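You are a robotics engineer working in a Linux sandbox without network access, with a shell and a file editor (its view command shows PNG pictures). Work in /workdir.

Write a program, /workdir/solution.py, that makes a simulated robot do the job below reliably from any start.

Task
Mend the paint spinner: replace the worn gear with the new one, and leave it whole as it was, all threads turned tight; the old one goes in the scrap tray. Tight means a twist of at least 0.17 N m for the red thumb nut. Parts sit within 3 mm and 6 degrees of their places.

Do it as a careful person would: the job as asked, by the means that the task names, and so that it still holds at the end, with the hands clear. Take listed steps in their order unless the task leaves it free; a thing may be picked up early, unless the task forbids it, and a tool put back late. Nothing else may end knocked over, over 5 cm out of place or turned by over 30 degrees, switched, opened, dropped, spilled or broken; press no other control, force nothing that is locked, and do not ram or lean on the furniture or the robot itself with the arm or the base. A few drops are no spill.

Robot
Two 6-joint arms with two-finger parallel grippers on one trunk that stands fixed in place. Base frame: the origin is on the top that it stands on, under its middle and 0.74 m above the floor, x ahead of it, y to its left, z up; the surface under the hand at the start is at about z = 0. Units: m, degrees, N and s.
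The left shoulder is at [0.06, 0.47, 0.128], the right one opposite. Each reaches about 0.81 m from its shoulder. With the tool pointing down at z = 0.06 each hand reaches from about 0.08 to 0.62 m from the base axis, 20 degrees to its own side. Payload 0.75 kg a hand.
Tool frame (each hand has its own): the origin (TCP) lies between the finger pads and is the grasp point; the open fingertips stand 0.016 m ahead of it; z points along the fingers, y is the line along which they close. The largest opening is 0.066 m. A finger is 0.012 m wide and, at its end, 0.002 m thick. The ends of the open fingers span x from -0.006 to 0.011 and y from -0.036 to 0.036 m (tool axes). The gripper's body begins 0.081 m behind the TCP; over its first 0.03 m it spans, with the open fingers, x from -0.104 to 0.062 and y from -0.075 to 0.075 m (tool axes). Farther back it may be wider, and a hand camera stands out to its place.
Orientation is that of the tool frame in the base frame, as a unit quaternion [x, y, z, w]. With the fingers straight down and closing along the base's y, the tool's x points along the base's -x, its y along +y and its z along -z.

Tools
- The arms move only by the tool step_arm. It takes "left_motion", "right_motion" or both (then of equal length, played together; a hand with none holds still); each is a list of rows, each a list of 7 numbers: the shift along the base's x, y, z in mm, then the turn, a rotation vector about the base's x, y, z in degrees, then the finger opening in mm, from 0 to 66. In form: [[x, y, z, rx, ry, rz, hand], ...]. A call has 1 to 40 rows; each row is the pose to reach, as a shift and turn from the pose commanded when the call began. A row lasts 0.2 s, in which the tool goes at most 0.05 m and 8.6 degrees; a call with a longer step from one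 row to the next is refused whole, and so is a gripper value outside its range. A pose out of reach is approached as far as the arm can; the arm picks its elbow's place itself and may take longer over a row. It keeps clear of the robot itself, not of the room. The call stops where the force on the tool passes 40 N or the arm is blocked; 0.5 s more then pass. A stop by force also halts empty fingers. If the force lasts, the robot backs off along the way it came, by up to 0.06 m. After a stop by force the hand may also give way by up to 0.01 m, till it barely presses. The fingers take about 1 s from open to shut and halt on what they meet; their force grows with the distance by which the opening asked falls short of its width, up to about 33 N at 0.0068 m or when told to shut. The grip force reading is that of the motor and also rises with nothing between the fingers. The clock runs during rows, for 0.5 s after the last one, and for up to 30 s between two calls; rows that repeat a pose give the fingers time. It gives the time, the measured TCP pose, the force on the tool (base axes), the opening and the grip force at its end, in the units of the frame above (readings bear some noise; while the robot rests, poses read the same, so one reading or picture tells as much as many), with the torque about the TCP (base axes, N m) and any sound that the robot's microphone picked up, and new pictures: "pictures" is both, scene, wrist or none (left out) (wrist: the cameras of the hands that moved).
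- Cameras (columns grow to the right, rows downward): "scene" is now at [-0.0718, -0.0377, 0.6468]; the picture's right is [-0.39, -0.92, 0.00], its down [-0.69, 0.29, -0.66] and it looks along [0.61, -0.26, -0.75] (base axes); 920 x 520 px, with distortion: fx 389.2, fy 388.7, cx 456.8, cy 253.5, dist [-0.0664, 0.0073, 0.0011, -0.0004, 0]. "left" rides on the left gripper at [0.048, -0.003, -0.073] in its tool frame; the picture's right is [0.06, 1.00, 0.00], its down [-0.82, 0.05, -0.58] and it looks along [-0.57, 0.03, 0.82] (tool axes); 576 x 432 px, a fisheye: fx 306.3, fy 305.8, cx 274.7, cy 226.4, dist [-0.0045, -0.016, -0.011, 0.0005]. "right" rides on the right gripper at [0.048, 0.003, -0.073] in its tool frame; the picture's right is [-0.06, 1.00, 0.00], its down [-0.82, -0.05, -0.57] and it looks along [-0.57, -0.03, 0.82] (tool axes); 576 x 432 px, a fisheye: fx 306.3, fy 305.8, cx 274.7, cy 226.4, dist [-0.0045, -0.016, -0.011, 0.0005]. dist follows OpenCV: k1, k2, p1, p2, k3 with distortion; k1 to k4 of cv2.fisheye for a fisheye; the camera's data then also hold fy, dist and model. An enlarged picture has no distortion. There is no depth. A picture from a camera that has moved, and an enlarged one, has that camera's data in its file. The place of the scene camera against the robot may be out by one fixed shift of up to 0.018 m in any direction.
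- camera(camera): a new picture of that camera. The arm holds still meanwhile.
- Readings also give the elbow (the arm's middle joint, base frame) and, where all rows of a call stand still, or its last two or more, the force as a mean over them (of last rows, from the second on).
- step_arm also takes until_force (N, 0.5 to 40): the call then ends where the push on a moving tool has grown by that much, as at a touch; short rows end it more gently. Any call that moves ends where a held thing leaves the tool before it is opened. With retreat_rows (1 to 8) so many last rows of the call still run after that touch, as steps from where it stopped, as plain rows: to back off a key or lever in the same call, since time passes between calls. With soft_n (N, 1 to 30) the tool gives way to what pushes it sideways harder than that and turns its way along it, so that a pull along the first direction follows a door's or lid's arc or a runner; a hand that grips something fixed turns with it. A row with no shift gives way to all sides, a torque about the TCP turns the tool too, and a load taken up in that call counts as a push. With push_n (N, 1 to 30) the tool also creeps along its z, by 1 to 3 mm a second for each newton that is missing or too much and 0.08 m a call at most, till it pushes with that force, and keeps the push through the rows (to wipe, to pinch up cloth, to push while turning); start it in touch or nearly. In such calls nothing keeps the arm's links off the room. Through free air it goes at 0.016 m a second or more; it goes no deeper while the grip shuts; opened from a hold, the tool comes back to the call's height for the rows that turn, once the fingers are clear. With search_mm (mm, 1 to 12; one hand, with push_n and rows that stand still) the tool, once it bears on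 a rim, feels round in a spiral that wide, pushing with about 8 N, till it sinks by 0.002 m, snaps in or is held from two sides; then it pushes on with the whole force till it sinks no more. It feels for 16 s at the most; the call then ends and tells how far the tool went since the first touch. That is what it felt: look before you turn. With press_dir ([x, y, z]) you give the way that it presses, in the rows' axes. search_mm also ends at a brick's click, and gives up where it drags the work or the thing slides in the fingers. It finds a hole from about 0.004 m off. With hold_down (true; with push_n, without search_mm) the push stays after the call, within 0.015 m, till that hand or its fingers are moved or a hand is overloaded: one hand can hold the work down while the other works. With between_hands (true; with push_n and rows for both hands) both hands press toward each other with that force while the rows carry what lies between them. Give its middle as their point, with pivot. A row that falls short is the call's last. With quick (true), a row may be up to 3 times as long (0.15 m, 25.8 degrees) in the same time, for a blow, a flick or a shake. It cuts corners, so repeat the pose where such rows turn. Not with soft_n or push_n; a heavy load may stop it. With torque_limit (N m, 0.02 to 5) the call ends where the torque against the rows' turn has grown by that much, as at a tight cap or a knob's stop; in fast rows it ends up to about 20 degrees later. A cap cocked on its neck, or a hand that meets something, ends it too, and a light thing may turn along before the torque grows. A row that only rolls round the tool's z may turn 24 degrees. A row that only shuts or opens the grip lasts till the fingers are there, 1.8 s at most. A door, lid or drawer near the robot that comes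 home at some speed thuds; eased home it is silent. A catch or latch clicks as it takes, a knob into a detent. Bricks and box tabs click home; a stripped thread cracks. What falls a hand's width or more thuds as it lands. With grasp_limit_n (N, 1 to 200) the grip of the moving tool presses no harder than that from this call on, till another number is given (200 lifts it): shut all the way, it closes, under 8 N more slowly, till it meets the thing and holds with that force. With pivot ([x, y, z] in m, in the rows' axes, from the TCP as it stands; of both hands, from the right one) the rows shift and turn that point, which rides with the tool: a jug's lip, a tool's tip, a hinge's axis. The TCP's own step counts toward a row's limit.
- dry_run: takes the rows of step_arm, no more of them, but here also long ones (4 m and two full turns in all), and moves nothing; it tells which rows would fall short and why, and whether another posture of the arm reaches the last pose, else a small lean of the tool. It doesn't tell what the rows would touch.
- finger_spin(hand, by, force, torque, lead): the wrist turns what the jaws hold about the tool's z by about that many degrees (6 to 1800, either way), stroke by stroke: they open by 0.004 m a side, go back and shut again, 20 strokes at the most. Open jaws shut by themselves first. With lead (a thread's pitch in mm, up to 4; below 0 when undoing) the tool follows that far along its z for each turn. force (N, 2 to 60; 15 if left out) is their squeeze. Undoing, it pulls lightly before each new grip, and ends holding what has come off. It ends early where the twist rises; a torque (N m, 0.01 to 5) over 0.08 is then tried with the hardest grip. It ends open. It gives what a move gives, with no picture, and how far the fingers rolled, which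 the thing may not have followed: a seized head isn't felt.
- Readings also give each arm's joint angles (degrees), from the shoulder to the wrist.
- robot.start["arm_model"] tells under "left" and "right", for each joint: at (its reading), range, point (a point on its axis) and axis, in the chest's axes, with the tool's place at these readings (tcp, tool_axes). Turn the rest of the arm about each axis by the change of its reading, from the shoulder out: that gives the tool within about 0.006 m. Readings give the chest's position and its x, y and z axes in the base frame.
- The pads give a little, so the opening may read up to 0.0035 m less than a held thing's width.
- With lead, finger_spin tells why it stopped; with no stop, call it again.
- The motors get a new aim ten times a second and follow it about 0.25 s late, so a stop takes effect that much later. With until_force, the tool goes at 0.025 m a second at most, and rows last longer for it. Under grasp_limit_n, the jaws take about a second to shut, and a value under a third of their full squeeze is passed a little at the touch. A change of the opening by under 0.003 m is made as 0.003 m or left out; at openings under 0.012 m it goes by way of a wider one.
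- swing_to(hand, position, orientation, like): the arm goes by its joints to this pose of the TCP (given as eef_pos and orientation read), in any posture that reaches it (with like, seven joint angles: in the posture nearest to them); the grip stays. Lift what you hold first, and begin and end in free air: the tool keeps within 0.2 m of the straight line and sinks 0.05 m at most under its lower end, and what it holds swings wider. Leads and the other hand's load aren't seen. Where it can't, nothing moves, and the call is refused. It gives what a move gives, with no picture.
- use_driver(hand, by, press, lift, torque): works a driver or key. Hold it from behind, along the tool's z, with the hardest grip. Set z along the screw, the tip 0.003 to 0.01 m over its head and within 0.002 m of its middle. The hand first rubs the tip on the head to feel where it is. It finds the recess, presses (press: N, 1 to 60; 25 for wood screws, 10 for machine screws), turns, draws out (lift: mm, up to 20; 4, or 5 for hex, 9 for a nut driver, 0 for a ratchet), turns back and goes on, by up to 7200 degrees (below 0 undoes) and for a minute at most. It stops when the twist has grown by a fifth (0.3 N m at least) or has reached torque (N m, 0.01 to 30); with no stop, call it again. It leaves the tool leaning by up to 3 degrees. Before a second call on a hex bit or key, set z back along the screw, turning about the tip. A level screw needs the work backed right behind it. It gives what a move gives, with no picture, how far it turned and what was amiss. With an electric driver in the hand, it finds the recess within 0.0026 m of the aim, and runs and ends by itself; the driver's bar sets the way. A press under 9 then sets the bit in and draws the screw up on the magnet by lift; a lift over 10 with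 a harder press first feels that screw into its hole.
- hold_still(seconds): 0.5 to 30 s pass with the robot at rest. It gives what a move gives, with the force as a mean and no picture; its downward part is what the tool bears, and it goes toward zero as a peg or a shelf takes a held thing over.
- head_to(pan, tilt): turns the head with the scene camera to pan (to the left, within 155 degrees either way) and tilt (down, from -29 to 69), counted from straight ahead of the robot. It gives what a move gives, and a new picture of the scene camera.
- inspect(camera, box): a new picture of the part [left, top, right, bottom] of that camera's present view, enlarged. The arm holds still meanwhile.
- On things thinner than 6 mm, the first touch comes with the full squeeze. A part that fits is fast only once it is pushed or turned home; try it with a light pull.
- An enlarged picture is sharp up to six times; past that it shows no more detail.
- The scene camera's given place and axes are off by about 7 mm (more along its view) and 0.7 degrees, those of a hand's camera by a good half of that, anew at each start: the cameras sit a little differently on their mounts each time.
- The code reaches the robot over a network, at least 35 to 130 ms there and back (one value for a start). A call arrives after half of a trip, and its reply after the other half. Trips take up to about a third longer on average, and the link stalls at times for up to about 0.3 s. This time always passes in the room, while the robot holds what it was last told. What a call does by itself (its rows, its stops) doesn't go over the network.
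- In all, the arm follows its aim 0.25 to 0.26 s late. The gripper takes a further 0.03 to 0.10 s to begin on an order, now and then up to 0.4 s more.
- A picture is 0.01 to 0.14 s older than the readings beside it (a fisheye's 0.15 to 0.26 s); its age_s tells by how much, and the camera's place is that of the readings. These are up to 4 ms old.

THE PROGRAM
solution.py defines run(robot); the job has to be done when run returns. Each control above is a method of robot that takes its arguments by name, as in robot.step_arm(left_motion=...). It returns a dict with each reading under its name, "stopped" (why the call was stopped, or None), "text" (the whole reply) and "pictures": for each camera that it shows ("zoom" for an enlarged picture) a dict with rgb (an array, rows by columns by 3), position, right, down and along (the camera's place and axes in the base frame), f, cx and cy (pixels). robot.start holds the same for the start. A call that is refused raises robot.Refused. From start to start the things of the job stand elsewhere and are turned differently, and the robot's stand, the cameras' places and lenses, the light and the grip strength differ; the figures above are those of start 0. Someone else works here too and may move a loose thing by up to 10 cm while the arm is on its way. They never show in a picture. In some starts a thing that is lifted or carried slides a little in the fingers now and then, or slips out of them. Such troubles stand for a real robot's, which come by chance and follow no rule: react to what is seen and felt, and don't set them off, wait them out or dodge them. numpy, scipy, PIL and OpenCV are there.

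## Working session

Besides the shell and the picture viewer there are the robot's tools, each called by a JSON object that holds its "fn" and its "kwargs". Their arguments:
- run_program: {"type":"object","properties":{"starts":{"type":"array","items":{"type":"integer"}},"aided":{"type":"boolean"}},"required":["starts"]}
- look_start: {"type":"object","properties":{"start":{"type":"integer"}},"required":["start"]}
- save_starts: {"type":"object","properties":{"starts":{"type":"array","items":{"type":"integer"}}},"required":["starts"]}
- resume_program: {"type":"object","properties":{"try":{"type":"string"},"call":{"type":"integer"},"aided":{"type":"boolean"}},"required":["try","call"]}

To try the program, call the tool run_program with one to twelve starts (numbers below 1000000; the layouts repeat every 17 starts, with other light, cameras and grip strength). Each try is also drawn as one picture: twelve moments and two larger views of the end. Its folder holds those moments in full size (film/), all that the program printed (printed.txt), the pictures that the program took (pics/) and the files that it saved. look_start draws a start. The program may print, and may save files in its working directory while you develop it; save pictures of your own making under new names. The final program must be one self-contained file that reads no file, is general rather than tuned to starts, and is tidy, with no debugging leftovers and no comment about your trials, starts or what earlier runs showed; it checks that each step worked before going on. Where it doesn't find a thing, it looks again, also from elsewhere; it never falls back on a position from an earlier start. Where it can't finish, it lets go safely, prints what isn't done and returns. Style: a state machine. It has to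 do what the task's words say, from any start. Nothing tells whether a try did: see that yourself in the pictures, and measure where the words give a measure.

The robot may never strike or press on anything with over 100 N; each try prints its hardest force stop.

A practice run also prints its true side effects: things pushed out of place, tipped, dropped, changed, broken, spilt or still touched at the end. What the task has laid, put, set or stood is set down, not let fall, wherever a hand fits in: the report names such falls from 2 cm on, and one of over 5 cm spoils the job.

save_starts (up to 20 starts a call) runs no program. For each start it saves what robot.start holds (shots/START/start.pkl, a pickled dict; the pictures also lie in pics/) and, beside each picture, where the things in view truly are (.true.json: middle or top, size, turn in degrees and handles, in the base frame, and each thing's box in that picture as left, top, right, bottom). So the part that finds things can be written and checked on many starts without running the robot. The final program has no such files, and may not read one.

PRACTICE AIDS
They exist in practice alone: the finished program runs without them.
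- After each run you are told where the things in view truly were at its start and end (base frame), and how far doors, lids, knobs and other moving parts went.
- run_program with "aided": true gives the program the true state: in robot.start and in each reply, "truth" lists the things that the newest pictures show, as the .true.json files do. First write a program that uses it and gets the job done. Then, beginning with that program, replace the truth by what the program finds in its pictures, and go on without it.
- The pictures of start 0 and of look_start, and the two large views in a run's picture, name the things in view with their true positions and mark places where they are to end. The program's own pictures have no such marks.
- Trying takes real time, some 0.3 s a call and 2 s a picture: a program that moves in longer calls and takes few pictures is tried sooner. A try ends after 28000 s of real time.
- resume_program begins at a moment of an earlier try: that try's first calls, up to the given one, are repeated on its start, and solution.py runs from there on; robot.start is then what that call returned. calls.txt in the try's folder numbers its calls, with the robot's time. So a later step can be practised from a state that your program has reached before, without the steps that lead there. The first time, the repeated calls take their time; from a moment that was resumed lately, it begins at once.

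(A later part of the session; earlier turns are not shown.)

{"fn": "run_program", "kwargs": {"starts": [1,28,32,3,6,8,13,41,43,48], "aided": true}}

```text
start 1: the program ran to its end; ended at 834 s after 374 calls; force stops 0; side effects: none; picture: runs/031_start1/film.png
truly, at the start (base frame, m): paint spinner base middle [0.408, -0.03, 0.049], turned -80.0 degrees; new gear middle [0.396, -0.226, 0.019], turned -151.0 degrees; grey platter middle [0.408, -0.03, 0.068], turned -80.0 degrees; red thumb nut middle [0.408, -0.03, 0.085], turned -80.0 degrees; spinner scrap top [0.371, -0.323, 0.012], turned -90.0 degrees; scrap tray middle [0.371, -0.323, 0.021], turned -90.0 degrees; brown work board middle [0.353, -0.048, 0.004], turned -90.0 degrees; leaflet middle [0.629, -0.127, 0.133], turned -91.0 degrees
truly, at the end (base frame, m): paint spinner base middle [0.361, -0.08, 0.049], turned -80.0 degrees; new gear middle [0.396, -0.226, 0.019], turned -151.0 degrees; orange gear bridge middle [0.361, -0.08, 0.053], turned -80.0 degrees; grey platter middle [0.361, -0.08, 0.068], turned -80.0 degrees; red thumb nut middle [0.15, -0.202, 0.01], turned -46.0 degrees; worn gear middle [0.367, -0.113, 0.036], turned -80.0 degrees; spinner scrap top [0.371, -0.323, 0.012], turned -90.0 degrees; scrap tray middle [0.371, -0.323, 0.021], turned -90.0 degrees
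 1.9, -0.5]
[356 780s]   see red nut m 0.32 [ 145.3 -203.4   -0.7] tilt [0.1 0.7] yaw 163.8 d [ 6.3 -2.2 -7.7] 3.6s
[356 780s]   lying [ 145.  -203.2   11.5] tilt [0. 0.] yaw -118.0 0.83
[357 780s]   lying [ 145.  -205.2   11.5] tilt [0. 0.] yaw -108.0 0.60
[358 788s]     move [ 306.5 -282.2  134.7] e [-0.02 -0.97  0.7  -0.07  0.11  0.18] w 65.9 F [0.2, 1.2, -0.3]
[359 788s]   see red nut m 0.16 [ 329.4 -273.4   18.5] tilt [-0.3 -0.2] yaw 162.1 d [22.8  7.8 11.5] 3.6s
[359 788s]   lying [ 334.5 -269.2   19.5] tilt [0. 0.] yaw -78.0 0.48
[360 796s]     move [ 110.6 -188.2  135.5] e [ 1.6   2.97  1.48  0.11 -0.14 -0.03] w 65.9 F [1.4, 3.2, 0.4]
[361 796s]   see red nut m 0.17 [ 135.  -217.4   63.6] tilt [-5.4 12. ] yaw 162.6 d [ 26.  -26.2 -13.9] 3.8s
[361 796s]   lying [ 139.  -205.2   11.5] tilt [0. 0.] yaw 22.0 0.48
[362 804s]     move [ 262.8 -326.   132.9] e [-1.26 -2.32 -1.08 -0.19  0.21  0.06] w 65.9 F [-2.7, -0.6, -3.2]
[363 804s]   see red nut m 0.18 [ 295.5 -297.6   77.1] tilt [  7.2 -10.6] yaw 162.2 d [31.5 26.1 -0.5] 3.6s
[363 804s]   lying [ 290.  -351.7   19.5] tilt [0. 0.] yaw -168.0 0.05
[364 814s]     move [ 233.3 -232.3  229.8] e [ 1.21 -0.8  -0.22  0.04 -0.27 -0.1 ] w 65.9 F [2.5, 1.6, 1.4]
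[366 818s]     move [ 151.7 -204.2  133.2] e [ 0.13 -0.51 -0.79 -0.22 -0.11  0.28] w 65.9 F [0.5, 0.1, -0.4]
[367 818s]   see red nut m 0.33 [ 147.3 -204.     4.5] tilt [-10.   -5.6] yaw 156.1 d [-4.2 -0.3 -2.6] 3.8s
[367 818s]   lying [ 145.5 -203.7   11.5] tilt [0. 0.] yaw -118.0 0.82
[368 818s]   lying [ 145.5 -205.2   11.5] tilt [0. 0.] yaw -108.0 0.60
[369 826s]     move [ 181.1 -217.   133.5] e [-0.38 -0.83 -0.49 -0.2   0.01  0.25] w 65.9 F [-1.1, -2.4, -2.7]
[370 826s]   see red nut m 0.13 [ 153.9 -224.5   73.2] tilt [-0.6 -0.2] yaw 168.8 d [-27.6  -8.3  -4.3] 1.9s
[370 826s]   lying [ 151.5 -204.2   11.5] tilt [0. 0.] yaw -168.0 0.60
[371 826s]   lying [ 147.5 -204.2   11.5] tilt [0. 0.] yaw 2.0 0.59
RETRIEVE: the red nut is nowhere to be seen
[371 826s] STATE GIVE_UP red nut real 2309
[373 831s]     grip [ 181.3 -216.6  133.8] e [ 0.21  0.4   0.29  0.06 -0.1  -0.1 ] w 65.9 F [-0.7, 0.2, 0.5] q7 -0.1 tw -0.02
[374 834s]     move [ 289.6 -458.8  228.1] e [-0.44  1.21 -1.88  0.08  0.17  0.01] w 65.9 F [-1.6, 0.8, -0.6]
Not done: park the red nut, park the platter, park the bridge, park the black gear, scrap the worn gear, fit the new gear, fit the black gear, fit the bridge, fit the platter, fit the red nut, tighten the nut, put the spinner back.

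start 28: the program ran to its end; ended at 262 s after 172 calls; force stops 0; side effects: none; picture: runs/031_start28/film.png
truly, at the start (base frame, m): paint spinner base middle [0.361, 0.011, 0.049], turned -115.0 degrees; new gear middle [0.336, -0.131, 0.019], turned 173.0 degrees; grey platter middle [0.361, 0.011, 0.068], turned -115.0 degrees; red thumb nut middle [0.361, 0.011, 0.085], turned -115.0 degrees; spinner scrap top [0.304, -0.275, 0.012], turned 174.0 degrees; scrap tray middle [0.304, -0.275, 0.021], turned 174.0 degrees; brown work board middle [0.347, -0.029, 0.004], turned -91.0 degrees; leaflet middle [0.624, -0.05, 0.133], turned -92.0 degrees
truly, at the end (base frame, m): paint spinner base middle [0.279, -0.022, 0.049], turned -114.0 degrees; new gear middle [0.335, -0.131, 0.019], turned 173.0 degrees; orange gear bridge middle [0.279, -0.022, 0.053], turned -114.0 degrees; grey platter middle [0.279, -0.022, 0.068], turned -114.0 degrees; red thumb nut middle [0.223, -0.158, 0.015], turned 35.0 degrees; spinner scrap top [0.304, -0.275, 0.012], turned 174.0 degrees; scrap tray middle [0.304, -0.275, 0.021], turned 174.0 degrees; brown work board middle [0.346, -0.029, 0.004], turned -91.0 degrees; leaflet middle [0.624, -0.05, 0.133], turned -92.0 degrees
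 nut m 0.76 [ 288.3 -149.9   12.9] tilt [-0.6  0.8] yaw -95.1 d [ 0.7 -0.2  0.1] 0.2s
[151 233s]     move [ 288.1 -148.4  133.3] e [ 1.08 -0.1  -0.19  0.11 -0.09 -0.17] w 46.1 F [4.0, 2.8, 0.4]
[152 237s]     settle [ 288.7 -146.4   48.1] e [-1.67  0.17 -0.83 -0.29  0.17  0.06] w 46.1 F [-0.8, -0.3, -2.5]
[153 237s]   see red nut m 0.91 [ 287.9 -149.     9. ] tilt [-0.1  0.2] yaw -94.9 d [-0.4  0.9 -3.9] 0.3s
[154 241s]     settle [ 290.9 -144.8   46. ] e [ 0.69  0.88  0.87  0.25 -0.1  -0.08] w 46.1 F [0.5, 0.3, -0.8]
[155 241s]   see red nut m 0.94 [ 288.1 -149.3    8.9] tilt [0.1 0.1] yaw -94.9 d [ 0.1 -0.3 -0.1] 0.3s
[156 242s]     press [ 288.8 -147.9   28.9] e [ 0.8   0.89 -0.02  0.03 -0.09 -0.05] w 46.1 F [-1.7, -3.0, 2.2]
[157 243s]     press [ 288.5 -148.    27.9] e [ 0.66  1.    0.03  0.1  -0.08 -0.05] w 46.1 F [-0.7, -1.8, 2.5]
[159 246s]     grip [ 289.  -147.8   27.9] e [ 0.48  0.18 -0.02 -0.05 -0.15  0.  ] w 23.8 F [0.8, 1.1, -0.3] q7 0.3 tw -0.01
[160 249s]     move [ 288.7 -147.7  134.3] e [ 0.2   0.27  0.8   0.27 -0.15  0.4 ] w 23.8 F [0.5, 1.2, 0.4]
[161 249s]   see red nut m 0.83 [ 287.9 -148.3  114.2] tilt [ 0.3 -0.8] yaw -94.6 d [ 0.1  0.8 -1.1] 0.3s
[161 249s]   hold [ 1.1  0.4 20.1] tilt [-0.1  0.9] yaw -0.3
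[161 249s] STATE PARK red nut real 993
[162 252s]     move [ 218.1 -148.7  133.5] e [-0.43 -0.12  0.05 -0.13 -0.03  0.12] w 23.8 F [-0.4, -2.0, -1.7]
[163 252s]   see red nut m 0.94 [ 218.3 -149.7  113.3] tilt [-1.4 -0.1] yaw -90.0 d [ 0.3  0.2 -0.1] 0.3s
[163 252s]   hold [ 0.9  0.1 20.2] tilt [-0.4 -0.5] yaw -0.1
[164 254s]     move [ 221.7 -149.7   36.1] e [ 1.43 -0.75  0.37  0.02  0.04 -0.04] w 23.8 F [0.7, 0.6, -1.3]
[165 255s]     press [ 221.5 -149.7   31.1] e [ 1.23 -0.83 -0.62  0.17 -0.15 -0.02] w 23.8 F [1.1, 0.3, 2.1]
[166 256s]     press [ 221.7 -150.3   28.1] e [ 1.42 -1.44 -0.6   0.16 -0.01 -0.04] w 23.8 F [1.3, -0.1, 6.3]
[167 256s]     press [ 221.7 -150.3   28. ] e [ 1.4  -1.36  2.28  0.16 -0.17  0.04] w 23.8 F [-0.6, -2.1, 10.3]
[168 257s]     press [ 221.5 -150.1   27.7] e [ 1.2  -1.17  4.98  0.15 -0.17 -0.05] w 23.8 F [-1.2, -3.0, 16.2]
[170 259s]     grip [ 221.6 -149.5   27.4] e [ 0.14  0.58 -0.27  0.24 -0.09  0.07] w 45.8 F [2.7, 4.5, -0.6] q7 -27.0 tw -0.03
[171 262s]     move [ 221.3 -149.7  134.2] e [-0.16  0.37  0.76  0.23 -0.01  0.09] w 45.8 F [2.0, 4.1, 0.8]
[172 262s]   see red nut m 0.86 [ 221.7 -151.8   11.1] tilt [-0.5  0.4] yaw -90.6 d [ 0.5 -0.8  3.7] 0.3s
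[172 262s] STATE PICK platter real 1040

start 32: the program ran to its end; ended at 386 s after 225 calls; force stops 3, the hardest at 40 N; side effects: none; picture: runs/031_start32/film.png
truly, at the start (base frame, m): paint spinner base middle [0.305, -0.002, 0.049], turned -125.0 degrees; new gear middle [0.417, -0.163, 0.019], turned -171.0 degrees; grey platter middle [0.305, -0.002, 0.068], turned -125.0 degrees; red thumb nut middle [0.305, -0.002, 0.085], turned -125.0 degrees; spinner scrap top [0.347, -0.344, 0.012], turned -91.0 degrees; scrap tray middle [0.347, -0.344, 0.021], turned -91.0 degrees; brown work board middle [0.331, -0.069, 0.004], turned -91.0 degrees; leaflet middle [0.62, -0.027, 0.133], turned -93.0 degrees
truly, at the end (base frame, m): paint spinner base middle [0.295, -0.033, 0.049], turned -125.0 degrees; new gear middle [0.417, -0.163, 0.019], turned -171.0 degrees; orange gear bridge middle [0.295, -0.033, 0.053], turned -125.0 degrees; grey platter middle [0.295, -0.033, 0.068], turned -125.0 degrees; red thumb nut middle [0.231, -0.263, 0.015], turned -4.0 degrees; worn gear middle [0.276, -0.061, 0.036], turned -125.0 degrees; spinner scrap top [0.347, -0.344, 0.012], turned -91.0 degrees; scrap tray middle [0.347, -0.344, 0.021], turned -91.0 degrees; brown work board middle [0.331, -0.069, 0.004], turned -91.0 degrees
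23.7 F [1.8, 0.4, 1.1]
[205 360s]   see red nut m 0.78 [ 221.9 -260.9  117.9] tilt [-0.5 -0. ] yaw -90.1 d [ 0.  -0.   0.1] 0.3s
[205 360s]   hold [-2.7  0.3 15.9] tilt [ 0.7 -0.1] yaw 2.4
[206 362s]     move [ 220.5 -261.4   32.3] e [ 0.01  1.49  2.55  0.24 -0.09  0.  ] w 23.7 F [-0.4, 0.4, 2.0]
[207 363s]     press [ 219.5 -262.5   26.5] e [-0.99  0.41  0.76  0.05  0.04  0.12] w 23.7 F [0.3, 2.4, 3.1]
[208 364s]     press [ 219.8 -262.6   23.4] e [-0.71  0.26  0.66  0.04  0.02  0.09] w 23.7 F [1.5, 2.0, 4.1]
[209 365s]     press [ 219.9 -262.5   23. ] e [-0.61  0.35  3.26  0.04  0.02  0.09] w 23.7 F [-0.9, -2.1, 13.3]
[210 366s]     press [ 220.6 -261.9   22.9] e [ 0.13  1.01  6.14  0.27 -0.23 -0.  ] w 23.5 F [-5.7, -4.4, 21.9]
[211 367s] !! step_arm stopped in row 1 (right hand): the force on the tool passed its limit at 40 N (the readings are from after the stop); the commanded pose is now the measured one [] {}
PARK: stopped in row 1 (right hand): the force on the tool passed its limit at 40 N (the readings are from after the stop); the commanded pose is now the measured one
[211 367s] STATE RECOVER red nut real 1281
[213 373s]     move [ 223.1 -260.4  135.2] e [ 2.42  1.35  3.41  0.46 -0.86 -0.22] w 23.7 F [-0.8, 0.2, -1.8]
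[214 374s] STATE PARK red nut real 1304
[215 375s]     move [ 220.5 -264.7  132. ] e [-0.3  -0.42  0.2  -0.04  0.03  0.13] w 23.7 F [0.7, -0.3, -1.8]
[216 375s]   see red nut m 0.76 [ 220.  -261.8  116.2] tilt [0.1 0.1] yaw -90.2 d [-0.  -0.   0.1] 0.3s
[216 375s]   hold [-2.7  0.3 15.8] tilt [ 0.8 -0.1] yaw 2.7
[217 378s]     move [ 224.2 -262.3   29.3] e [ 3.75  0.62 -0.35  0.05 -0.09  0.25] w 23.5 F [-0.6, -0.7, 1.3]
[218 378s]     press [ 224.1 -262.6   25.7] e [ 3.62  0.26  0.06 -0.05 -0.03  0.22] w 23.5 F [0.6, 1.4, 3.5]
[219 379s]     press [ 223.7 -263.5   23.2] e [ 3.17 -0.58  0.56 -0.06 -0.05  0.2 ] w 23.5 F [-0.3, -0.7, 11.2]
[220 380s]     press [ 223.7 -263.3   23. ] e [ 3.18 -0.43  3.44 -0.08 -0.21  0.04] w 23.5 F [-3.8, -5.7, 25.8]
[221 381s]     press [ 223.8 -262.7   22.7] e [ 3.3   0.15  6.13 -0.   -0.29 -0.05] w 23.5 F [-2.6, -5.7, 30.8]
[223 383s]     grip [ 224.9 -262.6   23.3] e [ 1.11  0.09  0.57  0.09 -0.25  0.24] w 45.5 F [0.0, -0.9, -0.5] q7 -41.7 tw 0.05
[224 386s]     move [ 222.4 -263.5  133.6] e [-1.39 -0.77  1.83  0.24 -0.14 -0.03] w 45.5 F [-0.4, -1.0, 1.2]
[225 386s]   see red nut m 0.73 [ 223.3 -259.3   10.5] tilt [0.1 0.1] yaw -89.7 d [-0.1  0.6  3.3] 0.2s
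[225 386s] STATE PICK platter real 1363

start 3: the program ran to its end; ended at 400 s after 213 calls; force stops 0; side effects: none; picture: runs/031_start3/film.png
truly, at the start (base frame, m): paint spinner base middle [0.397, -0.027, 0.049], turned -92.0 degrees; new gear middle [0.4, -0.162, 0.019], turned -78.0 degrees; grey platter middle [0.397, -0.027, 0.068], turned -92.0 degrees; red thumb nut middle [0.397, -0.027, 0.085], turned -92.0 degrees; spinner scrap top [0.37, -0.279, 0.012], turned -88.0 degrees; brown work board middle [0.342, -0.005, 0.004], turned -88.0 degrees; scrap tray middle [0.37, -0.279, 0.021], turned -88.0 degrees; leaflet middle [0.621, -0.047, 0.133], turned -90.0 degrees
truly, at the end (base frame, m): paint spinner base middle [0.3, -0.038, 0.049], turned -92.0 degrees; new gear middle [0.4, -0.162, 0.019], turned -78.0 degrees; orange gear bridge middle [0.3, -0.038, 0.053], turned -92.0 degrees; grey platter middle [0.3, -0.038, 0.068], turned -92.0 degrees; red thumb nut middle [0.362, -0.437, 0.007], turned -93.0 degrees; worn gear middle [0.299, -0.072, 0.036], turned -92.0 degrees; spinner scrap top [0.384, -0.267, 0.012], turned -98.0 degrees; scrap tray middle [0.384, -0.267, 0.021], turned -98.0 degrees; brown work board middle [0.342, -0.005, 0.004], turned -88.0 degrees
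 54.7] e [ 0.13 -0.07  0.04 -0.02 -0.09  0.16] w 45.6 F [0.1, 0.4, -1.9]
[192 364s]   see red nut m 0.64 [ 416.1 -256.4   15.2] tilt [-1.2  0.2] yaw -102.1 d [ 2.7  0.4 -3.5] 1.1s
[193 368s]     settle [ 417.8 -254.9   51.4] e [-0.94 -0.42  0.13 -0.1   0.12 -0.1 ] w 45.6 F [-0.8, -1.2, -1.6]
[194 368s]   see red nut m 0.58 [ 416.2 -256.4   15.4] tilt [-1.3  0.9] yaw -101.8 d [0.1 0.  0.2] 1.2s
[195 371s]     press [ 415.5 -255.9   33. ] e [-0.51  0.24 -2.45 -0.01  0.13 -0.31] w 45.6 F [-4.8, -3.2, 1.6]
[197 373s]     grip [ 415.9 -255.8   33. ] e [ 0.39  0.11 -0.    0.1  -0.13  0.  ] w 24.1 F [-1.8, -1.0, -0.3] q7 -133.1 tw -0.02
[198 376s]     move [ 417.3 -254.7  135.5] e [ 1.79  1.21 -0.26  0.1   0.01 -0.01] w 24.1 F [2.8, 2.2, -0.1]
[199 376s]   see red nut m 0.59 [ 416.1 -254.4  115.8] tilt [0.5 0.3] yaw -101.7 d [-1.5  0.8 -2.1] 6.4s
[199 376s]   hold [-1.6  0.1 19.7] tilt [-1.5  0.7] yaw -3.3
[199 376s] STATE PARK red nut real 1355
[200 387s]     move [ 358.2 -436.4  136.1] e [-0.39  1.52  0.37  0.05 -0.22  0.06] w 24.1 F [2.5, 0.3, -0.1]
[201 387s]   see red nut m 0.86 [ 358.6 -435.2  116.1] tilt [-0.4  0. ] yaw -90.0 d [ 0.1  0.1 -0.2] 0.3s
[201 387s]   hold [-1.7  0.1 19.9] tilt [-1.5  0.5] yaw -3.2
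[202 389s]     move [ 359.5 -441.2   28.6] e [-0.29 -0.05 -1.12 -0.16  0.06 -0.07] w 24.1 F [-1.9, -1.3, -1.1]
[203 390s]     press [ 361.1 -441.2   24.9] e [ 1.3   0.01 -0.82 -0.15 -0.26  0.03] w 24.1 F [0.5, 0.5, 3.7]
[204 391s]     press [ 360.7 -440.9   21.6] e [ 0.9   0.23 -1.12 -0.14 -0.1   0.03] w 24.1 F [-1.0, 0.0, 3.5]
[205 392s]     press [ 360.8 -440.9   20.4] e [ 1.    0.26  0.68 -0.14 -0.26  0.04] w 24.1 F [-1.0, 0.4, 11.8]
[206 392s]     press [ 361.1 -441.2   19.7] e [ 1.3  -0.04  2.98 -0.14 -0.26  0.04] w 24.3 F [-4.5, -0.9, 17.1]
[207 393s]     press [ 360.9 -441.1   17.7] e [ 1.1   0.09  3.98 -0.13 -0.26 -0.11] w 24.3 F [-2.4, -0.6, 17.3]
[208 394s]     press [ 361.  -440.9   16.3] e [ 1.18  0.31  5.57  0.04 -0.26 -0.11] w 24.2 F [-4.0, -1.2, 23.3]
[209 395s]     press [ 361.  -440.9   16.2] e [ 1.18  0.31  8.47  0.04 -0.26 -0.1 ] w 24.2 F [-8.5, -0.3, 30.2]
[211 397s]     grip [ 361.  -441.    16.7] e [-0.01 -0.11  0.5   0.08  0.08  0.08] w 46.1 F [-2.5, 0.1, 0.8] q7 -78.9 tw -0.00
[212 400s]     move [ 358.6 -440.3  136.4] e [-2.4   0.59  0.62 -0.04  0.05  0.01] w 46.1 F [-4.0, -0.4, -2.0]
[213 400s]   see red nut m 0.97 [ 360.9 -440.5    1.1] tilt [0.1 0.4] yaw -90.0 d [-0.4 -0.7  4.6] 0.2s
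[213 400s] STATE PICK platter real 1412

start 6: the program ran to its end; ended at 254 s after 153 calls; force stops 0; side effects: none; picture: runs/031_start6/film.png
truly, at the start (base frame, m): paint spinner base middle [0.277, -0.009, 0.049], turned -58.0 degrees; new gear middle [0.416, -0.181, 0.019], turned -28.0 degrees; grey platter middle [0.277, -0.009, 0.068], turned -58.0 degrees; red thumb nut middle [0.277, -0.009, 0.085], turned -58.0 degrees; spinner scrap top [0.36, -0.306, 0.012], turned -88.0 degrees; brown work board middle [0.332, -0.032, 0.004], turned -88.0 degrees; scrap tray middle [0.36, -0.306, 0.021], turned -88.0 degrees; leaflet middle [0.62, -0.07, 0.133], turned -91.0 degrees
truly, at the end (base frame, m): paint spinner base middle [0.27, -0.011, 0.049], turned -53.0 degrees; new gear middle [0.417, -0.181, 0.019], turned -28.0 degrees; orange gear bridge middle [0.27, -0.011, 0.053], turned -53.0 degrees; grey platter middle [0.27, -0.011, 0.068], turned -53.0 degrees; red thumb nut middle [0.228, -0.249, 0.015], turned -121.0 degrees; worn gear middle [0.291, -0.038, 0.036], turned -53.0 degrees; spinner scrap top [0.36, -0.306, 0.012], turned -88.0 degrees; scrap tray middle [0.36, -0.306, 0.021], turned -88.0 degrees; brown work board middle [0.332, -0.032, 0.004], turned -88.0 degrees; leaflet middle [0.632, -0.062, 0.133], turned -88.0 degrees
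settle [ 533.2 -326.5   40.2] e [-0.32 -0.68  3.35  0.04 -0.28  0.  ] w 46.1 F [-3.2, -0.5, -0.1]
[132 221s]   see red nut m 0.97 [ 530.3 -326.7    0.7] tilt [-0.1 -0. ] yaw 26.1 d [ 0.2  0.1 -0.1] 0.3s
[133 224s]     settle [ 536.1 -325.7   39.3] e [ 2.47 -0.05  2.55  0.11 -0.38  0.05] w 46.1 F [6.3, 1.2, 2.2]
[134 227s]     settle [ 531.2 -325.7   33.8] e [-2.43 -0.04 -2.91 -0.14  0.62  0.17] w 46.1 F [-1.9, -0.2, -2.1]
[135 230s]     settle [ 533.9 -322.3   37. ] e [ 0.27  3.38  0.23  0.08 -0.05 -0.17] w 46.1 F [3.7, 1.1, -0.6]
[136 234s]     settle [ 533.6 -327.1   35.4] e [-0.03 -1.45 -1.39 -0.1   0.28  0.17] w 46.1 F [-0.6, -0.3, -1.4]
[137 234s]   see red nut m 0.97 [ 530.4 -326.7    0.6] tilt [ 0.1 -0.1] yaw 26.2 d [ 0.1 -0.  -0. ] 0.3s
[138 235s]     press [ 531.7 -327.5   20.2] e [ 1.15 -0.91 -0.51  0.04 -0.17 -0.16] w 46.1 F [-3.3, -0.7, 1.8]
[140 238s]     grip [ 531.8 -327.7   19.2] e [ 0.1 -0.2 -1.   0.   0.   0. ] w 23.5 F [8.6, 3.0, 0.2] q7 0.1 tw -0.05
[141 241s]     move [ 529.9 -328.5  134.9] e [-1.75 -0.98  0.29  0.04  0.11  0.03] w 23.5 F [1.2, 0.5, -1.2]
[142 241s]   see red nut m 0.87 [ 528.8 -328.6  116.3] tilt [ 0.2 -0.1] yaw 27.0 d [ 0.3 -1.1 -0.1] 0.3s
[142 241s]   hold [ 1.2  0.2 18.6] tilt [0.5 0.1] yaw -0.3
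[142 241s] STATE PARK red nut real 918
[143 245s]     move [ 230.2 -250.7  135.7] e [ 0.24 -0.87  1.09  0.05  0.06  0.04] w 23.5 F [2.0, 1.7, 0.0]
[144 245s]   see red nut m 0.81 [ 230.  -251.7  117.1] tilt [-0.  -0.1] yaw -90.0 d [ 0. -0.  0.] 0.3s
[144 245s]   hold [ 1.2  0.1 18.6] tilt [0.4 0. ] yaw -0.3
[145 247s]     move [ 232.9 -247.4   35.9] e [ 2.71  1.48  0.72  0.25 -0.04 -0.07] w 23.5 F [0.6, 1.4, -0.2]
[146 248s]     press [ 232.1 -248.6   31.3] e [ 1.99  0.3   0.11  0.02  0.05 -0.06] w 23.5 F [1.7, 0.8, 3.9]
[147 248s]     press [ 231.5 -249.4   28.5] e [ 1.38 -0.49  0.3  -0.06  0.14 -0.06] w 23.5 F [1.4, 0.7, 4.3]
[148 249s]     press [ 231.6 -249.1   27. ] e [ 1.47 -0.18  1.81  0.02  0.06 -0.21] w 23.5 F [1.1, -0.2, 15.0]
[149 250s]     press [ 231.9 -248.7   25.7] e [ 1.76  0.23  3.53  0.19 -0.1  -0.21] w 23.5 F [-0.5, -2.9, 16.8]
[151 252s]     grip [ 231.8 -248.5   25.6] e [-0.1   0.19 -0.1   0.08  0.08 -0.  ] w 45.4 F [-0.6, -2.0, -1.5] q7 -38.0 tw -0.03
[152 254s]     move [ 231.3 -249.6  134.2] e [-0.63 -0.88 -0.4   0.   -0.02 -0.23] w 45.4 F [0.0, -1.3, -0.6]
[153 254s]   see red nut m 0.84 [ 231.5 -251.1   12.2] tilt [-0.2  1. ] yaw -87.6 d [-0.3 -1.6  5.3] 0.3s
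[153 254s] STATE PICK platter real 966

start 8: the program ran to its end; ended at 473 s after 256 calls; force stops 0; side effects: none; picture: runs/031_start8/film.png
truly, at the start (base frame, m): paint spinner base middle [0.308, -0.044, 0.049], turned -92.0 degrees; new gear middle [0.435, -0.018, 0.019], turned 69.0 degrees; grey platter middle [0.308, -0.044, 0.068], turned -92.0 degrees; red thumb nut middle [0.308, -0.044, 0.085], turned -92.0 degrees; spinner scrap top [0.335, -0.288, 0.012], turned -36.0 degrees; brown work board middle [0.349, -0.055, 0.004], turned -89.0 degrees; scrap tray middle [0.335, -0.288, 0.021], turned -36.0 degrees; leaflet middle [0.617, -0.047, 0.133], turned -90.0 degrees
truly, at the end (base frame, m): paint spinner base middle [0.308, -0.045, 0.049], turned -92.0 degrees; new gear middle [0.435, -0.017, 0.019], turned 69.0 degrees; orange gear bridge middle [0.307, -0.045, 0.053], turned -92.0 degrees; grey platter middle [0.307, -0.045, 0.068], turned -92.0 degrees; red thumb nut middle [0.253, -0.174, 0.02], turned 3.0 degrees; worn gear middle [0.306, -0.079, 0.036], turned -92.0 degrees; spinner scrap top [0.335, -0.288, 0.012], turned -36.0 degrees; scrap tray middle [0.335, -0.288, 0.021], turned -36.0 degrees
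[-1.8, 0.1, -4.3]
[237 441s]   tipped [ 238.9 -169.6   20.6] tilt [0. 0.] yaw -90.0 0 [ 500.1 -470.     0.1] tilt [ 0. -0.] yaw -90.0 50 q [ -18.06   28.51   86.06   45.74   88.56 -121.6 ]
RETRIEVE: stopped in row 3 (right hand): the arm was blocked; the commanded pose is now the measured one
[237 441s] STATE GIVE_UP red nut real 1446
[238 443s]     move [ 502.6 -463.7  150.3] e [ 3.59 -1.33 15.16 -0.81 -2.1  -0.22] w 22.4 F [-4.7, 2.5, -1.5]
[239 446s]     move [ 244.6 -164.6  151.1] e [ 3.97  1.67 15.93 -0.31 -1.61  1.81] w 22.4 F [1.0, 2.7, -2.2]
[240 446s]   see red nut m 0.38 [ 237.6 -173.9  133.2] tilt [-0.7 19.5] yaw -91.6 d [-6.9 -4.8  6.2] 6.3s
[240 446s]   hold [ 4.5  1.  24. ] tilt [0.3 0.2] yaw 0.1
[241 455s]     move [ 245.  -165.1   57.4] e [ 4.07  0.54 16.25 -0.83 -1.62  1.45] w 22.4 F [-0.4, -2.5, -1.3]
[242 456s]     press [ 244.4 -164.6   53.2] e [ 3.47  1.03 16.06 -0.5  -1.46  1.29] w 22.4 F [0.0, 1.6, 2.5]
[243 456s]     press [ 244.  -165.    49.7] e [ 3.05  0.65 15.58 -0.34 -1.62  1.46] w 22.4 F [0.1, 0.6, 2.8]
[244 457s]     press [ 244.  -165.6   47.4] e [ 3.06  0.04 16.27 -0.34 -1.46  1.46] w 22.4 F [0.7, 1.3, 3.0]
[245 458s]     press [ 244.1 -165.2   44.2] e [ 3.14  0.45 16.07 -0.42 -1.54  1.47] w 22.4 F [0.7, 0.9, 4.1]
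[246 459s]     press [ 244.1 -165.1   40.6] e [ 3.13  0.56 15.47 -0.42 -1.53  1.47] w 22.4 F [0.1, 0.5, 2.8]
[247 459s]     press [ 244.  -165.9   37.3] e [ 3.02 -0.24 15.17 -0.42 -1.53  1.47] w 22.4 F [0.6, 1.1, 3.4]
[248 460s]     press [ 243.6 -166.2   34.6] e [ 2.62 -0.54 15.47 -0.34 -1.45  1.56] w 22.4 F [1.2, 0.4, 2.7]
[249 461s]     press [ 243.6 -165.7   32.2] e [ 2.7  -0.02 16.08 -0.33 -1.61  1.64] w 22.4 F [-0.2, 0.2, 6.8]
[250 462s]     press [ 243.6 -165.7   32.1] e [ 2.69 -0.02 18.98 -0.33 -1.61  1.64] w 22.4 F [0.4, 0.2, 15.0]
[252 464s]     grip [ 246.4 -168.7   44.2] e [ 2.78 -3.06 12.09 -1.15 -0.98  1.12] w 44.4 F [-1.7, -0.7, 0.2] q7 -31.0 tw -0.08
[253 466s]     move [ 248.6 -165.5  152.3] e [ 4.93  0.17 17.22 -0.3  -1.78  1.24] w 44.4 F [1.6, 1.4, -0.7]
[255 468s]     grip [ 252.  -166.9  163.3] e [ 3.4  -1.39 10.99 -1.16 -0.83  0.93] w 66.0 F [-0.7, -2.0, -0.1] q7 -32.8 tw 0.02
[256 473s]     move [ 291.8 -459.7  244.9] e [ 1.73  0.32 14.92 -1.62  0.73  1.54] w 66.0 F [-1.4, -0.5, -1.3]
Not done: park the red nut, park the platter, park the bridge, park the black gear, scrap the worn gear, fit the new gear, fit the black gear, fit the bridge, fit the platter, fit the red nut, tighten the nut.

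start 13: the program ran to its end; ended at 669 s after 282 calls; force stops 0; side effects: none; picture: runs/031_start13/film.png
truly, at the start (base frame, m): paint spinner base middle [0.378, -0.043, 0.049], turned -103.0 degrees; new gear middle [0.38, -0.246, 0.019], turned -66.0 degrees; grey platter middle [0.378, -0.043, 0.068], turned -103.0 degrees; red thumb nut middle [0.378, -0.043, 0.085], turned -103.0 degrees; spinner scrap top [0.356, -0.37, 0.012], turned -91.0 degrees; brown work board middle [0.342, -0.095, 0.004], turned -91.0 degrees; scrap tray middle [0.356, -0.37, 0.021], turned -91.0 degrees; leaflet middle [0.617, -0.047, 0.133], turned -90.0 degrees
truly, at the end (base frame, m): paint spinner base middle [0.356, -0.068, 0.049], turned -105.0 degrees; new gear middle [0.38, -0.246, 0.019], turned -66.0 degrees; orange gear bridge middle [0.356, -0.068, 0.053], turned -105.0 degrees; grey platter middle [0.356, -0.068, 0.068], turned -105.0 degrees; red thumb nut middle [0.03, -0.35, 0.007], turned -96.0 degrees; worn gear middle [0.347, -0.101, 0.036], turned -105.0 degrees; spinner scrap top [0.356, -0.37, 0.012], turned -91.0 degrees; scrap tray middle [0.356, -0.37, 0.021], turned -91.0 degrees; brown work board middle [0.342, -0.095, 0.004], turned -91.0 degrees
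.0 F [4.6, 0.3, 0.0]
[262 609s]   see red nut m 0.20 [ 290.9 -406.9   59.3] tilt [ 6.9 -7.9] yaw 6.8 d [  6.9 -17.8 -18.8] 3.9s
[262 609s]   lying [ 308.  -419.1   20.1] tilt [0. 0.] yaw -138.2 0.42
[263 617s]     move [ 113.  -288.5  228.5] e [-0.68 -0.57 -1.51 -0.29  0.08  0.08] w 66.0 F [0.0, -0.7, -3.0]
[265 620s]     move [280.6 -49.6 135.9] e [-0.89 -0.47  1.29  0.01 -0.18  0.05] w 66.0 F [-0.4, -0.8, -0.3]
[266 620s]   see red nut m 0.10 [281.1 -48.2   3.3] tilt [0.2 0.6] yaw 6.1 d [-0.4  0.9 -4.3] 1.9s
[266 620s]   lying [279.5 -51.1  20.1] tilt [0. 0.] yaw 171.8 0.33
[267 627s]     move [ 261.5 -330.5  134.3] e [-0.06  1.07 -0.32 -0.15  0.26  0.25] w 66.0 F [3.0, 3.5, 0.7]
[268 627s]   see red nut m 0.12 [ 267.5 -340.2   89.1] tilt [-0.8  0. ] yaw 1.1 d [ 5.9 -8.6 11. ] 1.9s
[268 627s]   lying [ 273.5 -345.6   20.1] tilt [0. 0.] yaw -88.2 0.05
[269 633s]     move [  52.5 -177.   229.7] e [-0.13 -0.71 -0.34 -0.28  0.16 -0.06] w 66.0 F [0.5, -3.3, -3.1]
[271 636s]     move [ 298.6 -329.7  133.6] e [-0.38 -0.64 -1.01 -0.08 -0.   -0.07] w 66.0 F [1.1, -1.1, -1.3]
[272 636s]   see red nut m 0.19 [ 319.2 -328.9   -9. ] tilt [-10.   -7.5] yaw 0.8 d [ 20.2   0.2 -16.6] 3.6s
[272 636s]   lying [ 327.  -321.1   20.1] tilt [0. 0.] yaw -88.2 0.47
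[273 645s]     move [  25.1 -295.9  133.3] e [-0.22 -0.25 -1.02 -0.1  -0.06  0.07] w 66.0 F [1.2, 0.2, 0.3]
[274 645s]   see red nut m 0.03 [  29.8 -286.8   73.6] tilt [-0. -0.] yaw 5.7 d [ 3.3 14.8 -4.5] 1.8s
[274 645s]   lying [  30.5 -283.6   12.1] tilt [0. 0.] yaw -178.2 0.03
[275 650s]     move [ 231.  -285.6  134.6] e [-0.48  1.    0.   -0.05 -0.16  0.18] w 66.0 F [1.3, 3.0, -0.8]
[276 650s]   see red nut m 0.17 [ 246.8 -318.1  107.7] tilt [  1.4 -11.3] yaw 9.2 d [ 15.2 -31.5  29.6] 3.6s
[276 650s]   lying [ 201.5 -284.6   20.1] tilt [0. 0.] yaw -98.2 0.13
[277 660s]     move [ 226.2 -228.   229.1] e [ 0.79 -1.03 -0.9  -0.22  0.01 -0.06] w 66.0 F [1.6, 0.1, -1.4]
RETRIEVE: the red nut is nowhere to be seen
[278 660s] STATE GIVE_UP red nut real 1986
[280 662s]     grip [ 226.5 -228.5  229.2] e [ 0.3  -0.5   0.12 -0.13 -0.1  -0.  ] w 66.0 F [-0.6, -1.7, -1.4] q7 -108.0 tw 0.03
[282 669s]     move [ 289.1 -458.9  229.9] e [-1.19  1.04 -0.13  0.1   0.08  0.2 ] w 66.0 F [-2.3, 0.8, -2.0]
Not done: park the red nut, park the platter, park the bridge, park the black gear, scrap the worn gear, fit the new gear, fit the black gear, fit the bridge, fit the platter, fit the red nut, tighten the nut, put the spinner back.

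start 41: the program ran to its end; ended at 209 s after 132 calls; force stops 6, the hardest at 58 N; side effects: spinner platter is still touched; spinner nut is still touched; picture: runs/031_start41/film.png
truly, at the start (base frame, m): paint spinner base middle [0.361, 0.034, 0.049], turned -102.0 degrees; new gear middle [0.402, -0.108, 0.019], turned -93.0 degrees; grey platter middle [0.361, 0.034, 0.068], turned -102.0 degrees; red thumb nut middle [0.361, 0.034, 0.085], turned -102.0 degrees; spinner scrap top [0.273, -0.183, 0.012], turned 12.0 degrees; scrap tray middle [0.273, -0.183, 0.021], turned 12.0 degrees; brown work board middle [0.337, -0.05, 0.004], turned -91.0 degrees; leaflet middle [0.631, -0.05, 0.133], turned -90.0 degrees
truly, at the end (base frame, m): paint spinner base middle [0.242, -0.278, 0.049], turned -85.0 degrees; new gear middle [0.402, -0.108, 0.019], turned -93.0 degrees; grey platter middle [0.242, -0.278, 0.068], turned -89.0 degrees; red thumb nut middle [0.242, -0.278, 0.09], turned 16.0 degrees; spinner scrap top [0.286, -0.455, 0.01], turned 19.0 degrees; scrap tray middle [0.285, -0.456, 0.019], turned 19.0 degrees; brown work board middle [0.337, -0.05, 0.004], turned -91.0 degrees; leaflet middle [0.631, -0.05, 0.133], turned -90.0 degrees
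2.6, -10.8]
[122 189s]   see red nut m 0.43 [ 237.8 -315.6  112.6] tilt [  6.  -26.7] yaw -95.0 d [-0.8 -5.8  4.9] 6.1s
[122 189s]   hold [ 4.7  1.  14.2] tilt [-27.9   5. ] yaw -5.8
[123 196s] !! step_arm stopped in row 5 (right hand): the force on the tool passed its limit at 48 N (the readings are from after the stop); the commanded pose is now the measured one [] {}
[123 196s]     move [ 239.3 -305.8   91.9] e [0. 0. 0. 0. 0. 0.] w 22.4 F [2.5, 3.1, 2.6]
PARK: stopped in row 5 (right hand): the force on the tool passed its limit at 48 N (the readings are from after the stop); the commanded pose is now the measured one
[123 196s] STATE RECOVER red nut real 1155
[124 199s]     move [ 238.  -305.1  127. ] e [-1.3   0.76 -4.93  0.32  0.76  0.51] w 22.4 F [0.4, -1.2, -14.2]
[125 200s] STATE PARK red nut real 1190
[126 202s]     move [ 233.2 -238.8  108.1] e [-4.02  2.47 -8.57 -0.01  1.    0.09] w 22.4 F [-2.6, -6.0, -14.3]
[127 202s]   see red nut m 0.98 [ 232.1 -255.   100.6] tilt [-3.6  4.1] yaw -93.2 d [ 0.2 -5.2  2.6] 0.6s
[127 202s]   hold [10.5  0.2 14.5] tilt [-24.7   0.1] yaw -2.3
[128 204s] !! step_arm stopped in row 4 (right hand): the force on the tool passed its limit at 46 N (the readings are from after the stop); the commanded pose is now the measured one [] {}
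[128 204s]     move [ 239.  -250.8   91.5] e [0. 0. 0. 0. 0. 0.] w 22.4 F [0.2, -1.0, 1.6]
PARK: stopped in row 4 (right hand): the force on the tool passed its limit at 46 N (the readings are from after the stop); the commanded pose is now the measured one
[128 204s] STATE GIVE_UP red nut real 1227
[129 206s]     move [ 237.8 -247.8  126.3] e [-1.23  3.05 -5.63 -0.38  0.89 -0.02] w 22.4 F [1.0, 1.6, -15.0]
[130 207s]     move [ 242.8 -240.7  117.7] e [ 0.29  2.58 -2.66  0.19  0.31 -0.74] w 22.1 F [-1.4, 0.1, -10.7]
[131 207s]   see red nut m 0.98 [ 241.6 -256.9  107.7] tilt [ 2.8 -3. ] yaw -89.2 d [-0.2 -0.5 -1.4] 0.3s
[131 207s]   hold [10.4  0.4 16. ] tilt [-27.1   2.7] yaw -4.2
[132 209s] !! step_arm stopped in row 4 (right hand): the force on the tool passed its limit at 54 N (the readings are from after the stop); the commanded pose is now the measured one [] {}
[132 209s]     move [ 240.9 -254.9   91.3] e [0. 0. 0. 0. 0. 0.] w 22.4 F [-2.3, -3.6, 0.3]
Not done: park the red nut, park the platter, park the bridge, park the black gear, scrap the worn gear, fit the new gear, fit the black gear, fit the bridge, fit the platter, fit the red nut, tighten the nut, put the spinner back.

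start 43: the program ran to its end; ended at 283 s after 167 calls; force stops 0; side effects: none; picture: runs/031_start43/film.png
truly, at the start (base frame, m): paint spinner base middle [0.377, 0.034, 0.049], turned -76.0 degrees; new gear middle [0.352, -0.132, 0.019], turned 94.0 degrees; grey platter middle [0.377, 0.034, 0.068], turned -76.0 degrees; red thumb nut middle [0.377, 0.034, 0.085], turned -76.0 degrees; spinner scrap top [0.249, -0.232, 0.012], turned -21.0 degrees; scrap tray middle [0.249, -0.232, 0.021], turned -21.0 degrees; brown work board middle [0.328, -0.039, 0.004], turned -94.0 degrees; leaflet middle [0.617, -0.047, 0.133], turned -90.0 degrees
truly, at the end (base frame, m): paint spinner base middle [0.284, -0.016, 0.049], turned -76.0 degrees; new gear middle [0.352, -0.132, 0.019], turned 94.0 degrees; orange gear bridge middle [0.285, -0.016, 0.053], turned -76.0 degrees; grey platter middle [0.284, -0.016, 0.068], turned -77.0 degrees; red thumb nut middle [0.305, -0.127, 0.015], turned -180.0 degrees; worn gear middle [0.293, -0.049, 0.036], turned -76.0 degrees; spinner scrap top [0.249, -0.232, 0.012], turned -21.0 degrees; scrap tray middle [0.249, -0.232, 0.021], turned -21.0 degrees; brown work board middle [0.328, -0.039, 0.004], turned -94.0 degrees
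w 65.5 F [-0.6, -0.2, -1.6]
[150 244s]   see red nut m 0.55 [ 308.9 -131.5   11.9] tilt [-1.4  0.5] yaw -103.9 d [-0.2  0.2 -0.3] 3.6s
[151 249s]     move [ 306.9 -128.6  135.5] e [-0.81 -0.6   0.19 -0.31 -0.07 -0.16] w 47.6 F [-2.0, -2.4, -1.9]
[152 253s]     settle [ 313.6 -127.4   52.5] e [ 1.52 -1.28 -1.48 -0.15  0.   -0.02] w 47.6 F [1.9, 2.1, -1.3]
[153 256s]     settle [ 312.7 -127.5   52.4] e [ 0.63 -1.37 -1.58 -0.29  0.05 -0.18] w 47.6 F [-0.7, -1.2, -1.6]
[154 257s]     press [ 312.3 -130.    47.7] e [ 2.08 -1.31  9.77  0.57 -0.39  0.21] w 47.2 F [-6.8, -14.9, 15.5]
[154 257s]   tipped [ 308.6 -131.4   24.9] tilt [-1.4  0.5] yaw -126.3 0 [ 500.  -470.     0.3] tilt [ 0. -0.] yaw -90.0 0 q [54.07 19.42 99.27 -1.58 60.12  0.9 ]
RETRIEVE: the fingers do not get round the red nut
[154 257s] STATE RECOVER red nut real 1149
[156 259s]     grip [ 318.2 -135.6   48.1] e [ 5.91 -5.66  0.43 -0.66 -0.23 -0.53] w 64.7 F [4.1, -1.3, 3.1] q7 0.9 tw 0.25
[157 261s]     move [ 310.7 -132.2  136. ] e [-1.62 -2.2   0.68  0.12  0.   -0.24] w 65.5 F [-1.4, -1.4, -1.5]
[158 262s] STATE RETRIEVE red nut real 1170
[159 264s]     move [ 305.1 -131.6  136.1] e [-0.84 -1.2   0.78 -0.02  0.1   0.11] w 65.5 F [-2.1, -4.4, -1.0]
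[160 264s]   see red nut m 0.49 [ 308.9 -131.4   11.8] tilt [-1.6  1. ] yaw -104.3 d [ 0.   0.  -0.1] 3.9s
[161 270s]     move [ 308.5 -127.9  135. ] e [ 1.16 -1.02 -0.26 -0.06 -0.14  0.19] w 44.9 F [0.6, 0.3, -0.7]
[162 273s]     settle [ 312.2 -126.7   53. ] e [ 0.19 -0.8  -0.85 -0.19  0.01 -0.03] w 44.9 F [1.0, 1.3, -1.2]
[163 275s]     press [ 312.6 -130.2   46.5] e [ 2.43 -1.82  8.72  0.4  -0.59 -0.05] w 44.5 F [-5.8, -11.2, 15.6]
[163 275s]   tipped [ 308.6 -131.2   24.8] tilt [-1.6  1. ] yaw -126.3 0 [ 500.  -470.     0.3] tilt [ 0. -0.] yaw -90.0 0 q [54.36 19.71 99.06 -2.41 60.38  1.85]
RETRIEVE: the fingers do not get round the red nut
[163 275s] STATE GIVE_UP red nut real 1206
[165 277s]     grip [ 319.5 -136.9   47.5] e [ 6.9  -6.67  0.93 -0.5  -0.28 -0.68] w 65.1 F [2.3, -4.7, 1.8] q7 1.7 tw 0.15
[166 279s]     move [ 314.8 -131.3  137.7] e [ 2.18 -1.04  2.36  0.28 -0.3  -0.24] w 65.9 F [1.3, 2.1, 0.5]
[167 283s]     move [ 290.3 -460.   230. ] e [ 0.27 -0.04  0.01  0.19  0.   -0.41] w 65.9 F [0.8, -0.1, 1.5]
Not done: park the red nut, park the platter, park the bridge, park the black gear, scrap the worn gear, fit the new gear, fit the black gear, fit the bridge, fit the platter, fit the red nut, tighten the nut, put the spinner back.

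start 48: the program ran to its end; ended at 398 s after 238 calls; force stops 0; side effects: none; picture: runs/031_start48/film.png
truly, at the start (base frame, m): paint spinner base middle [0.363, -0.027, 0.049], turned -69.0 degrees; new gear middle [0.356, -0.191, 0.019], turned 104.0 degrees; grey platter middle [0.363, -0.027, 0.068], turned -69.0 degrees; red thumb nut middle [0.363, -0.027, 0.085], turned -69.0 degrees; spinner scrap top [0.313, -0.328, 0.012], turned 4.0 degrees; brown work board middle [0.322, -0.083, 0.004], turned -87.0 degrees; scrap tray middle [0.313, -0.328, 0.021], turned 4.0 degrees; leaflet middle [0.617, -0.044, 0.133], turned -93.0 degrees
truly, at the end (base frame, m): paint spinner base middle [0.308, -0.049, 0.049], turned -68.0 degrees; new gear middle [0.356, -0.191, 0.019], turned 104.0 degrees; grey platter middle [0.308, -0.05, 0.068], turned -68.0 degrees; red thumb nut middle [0.231, -0.173, 0.015], turned -63.0 degrees; spinner scrap top [0.313, -0.328, 0.012], turned 4.0 degrees; brown work board middle [0.322, -0.083, 0.004], turned -87.0 degrees; scrap tray middle [0.313, -0.328, 0.021], turned 4.0 degrees; leaflet middle [0.617, -0.044, 0.133], turned -93.0 degrees
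]     move [ 454.1 -408.2  135.6] e [-0.33 -1.59  1.12  0.11 -0.27 -0.14] w 44.3 F [0.1, 0.9, -0.5]
[217 367s]   see red nut m 0.76 [ 454.5 -407.1   13.2] tilt [-0.  -0.1] yaw 94.9 d [-0.2  0.2  0.3] 0.2s
[218 369s]     move [ 452.4 -407.6  135.8] e [-2.13 -0.23  1.31 -0.02  0.19 -0.05] w 44.3 F [-5.6, 0.2, -1.6]
[219 373s]     settle [ 456.9 -407.2   49.7] e [-1.27 -0.67  0.42  0.    0.32  0.06] w 44.3 F [-1.9, 1.0, -2.1]
[220 373s]   see red nut m 0.84 [ 454.9 -407.    10. ] tilt [0.2 0.1] yaw 94.7 d [ 0.4  0.1 -3.2] 0.3s
[221 376s]     settle [ 458.4 -405.1   45.8] e [-0.39  1.18 -0.3   0.12 -0.16  0.02] w 44.3 F [4.2, 1.6, -3.0]
[222 376s]   see red nut m 0.83 [ 454.9 -407.     9.7] tilt [0.2 0.1] yaw 94.7 d [-0.1 -0.  -0.3] 0.3s
[223 378s]     press [ 454.3 -406.    29.4] e [-0.88  0.86 -0.37 -0.04  0.04  0.12] w 44.3 F [-5.4, -0.2, 0.9]
[225 380s]     grip [ 454.7 -405.7   29.6] e [ 0.4   0.3   0.21  0.11  0.01 -0.  ] w 22.4 F [-0.9, 1.3, -0.3] q7 0.2 tw -0.05
[226 384s]     move [ 454.4 -406.2  135.7] e [ 0.04 -0.12  1.22  0.03 -0.45  0.14] w 22.4 F [3.5, 0.1, 0.5]
[227 384s]   see red nut m 0.78 [ 454.8 -406.   115.1] tilt [-0.3  0.5] yaw 94.7 d [ 0.1  1.4 -0.7] 0.3s
[227 384s]   hold [-0.4  0.1 20.6] tilt [ 0.1 -0.4] yaw 4.4
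[227 384s] STATE PARK red nut real 1397
[228 388s]     move [ 232.  -172.4  136.8] e [ 1.1  -1.91  2.33  0.17 -0.2  -0.23] w 22.4 F [-0.9, -3.6, -0.7]
[229 388s]   see red nut m 0.93 [ 231.9 -171.9  116.2] tilt [-0.5 -0.3] yaw -90.3 d [0.1 0.  0. ] 0.3s
[229 388s]   hold [-0.4  0.  20.6] tilt [-0.1 -0.6] yaw 4.4
[230 390s]     move [ 231.9 -170.8   39.2] e [ 1.63 -0.41  2.16  0.19 -0.   -0.02] w 22.4 F [-0.4, 0.1, 0.3]
[231 391s]     press [ 231.5 -171.4   33.7] e [ 1.26 -1.03  0.66  0.18 -0.01 -0.03] w 22.4 F [0.6, 0.2, 2.4]
[232 392s]     press [ 231.5 -171.2   30.5] e [ 1.28 -0.84  0.46  0.18 -0.02 -0.04] w 22.4 F [-0.1, 0.8, 2.5]
[233 393s]     press [ 231.7 -171.2   29.3] e [ 1.48 -0.84  2.26  0.18 -0.02 -0.04] w 22.4 F [0.2, 0.6, 9.7]
[234 393s]     press [ 231.8 -171.1   29.2] e [ 1.49 -0.75  5.16  0.26 -0.1  -0.04] w 22.4 F [-0.3, -1.0, 16.6]
[236 395s]     grip [ 231.6 -170.9   29.4] e [-0.19  0.2   0.21  0.08  0.08  0.24] w 44.3 F [-0.1, 2.7, -2.1] q7 -35.3 tw -0.06
[237 398s]     move [ 231.8 -171.2  135.1] e [ 0.08 -0.16  0.64  0.16 -0.12  0.02] w 44.3 F [1.2, 1.7, -0.1]
[238 398s]   see red nut m 0.86 [ 231.3 -171.6   12.2] tilt [-0.5  0.9] yaw -89.6 d [-0.  -0.9  3.5] 0.3s
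[238 398s] STATE PICK platter real 1440
```

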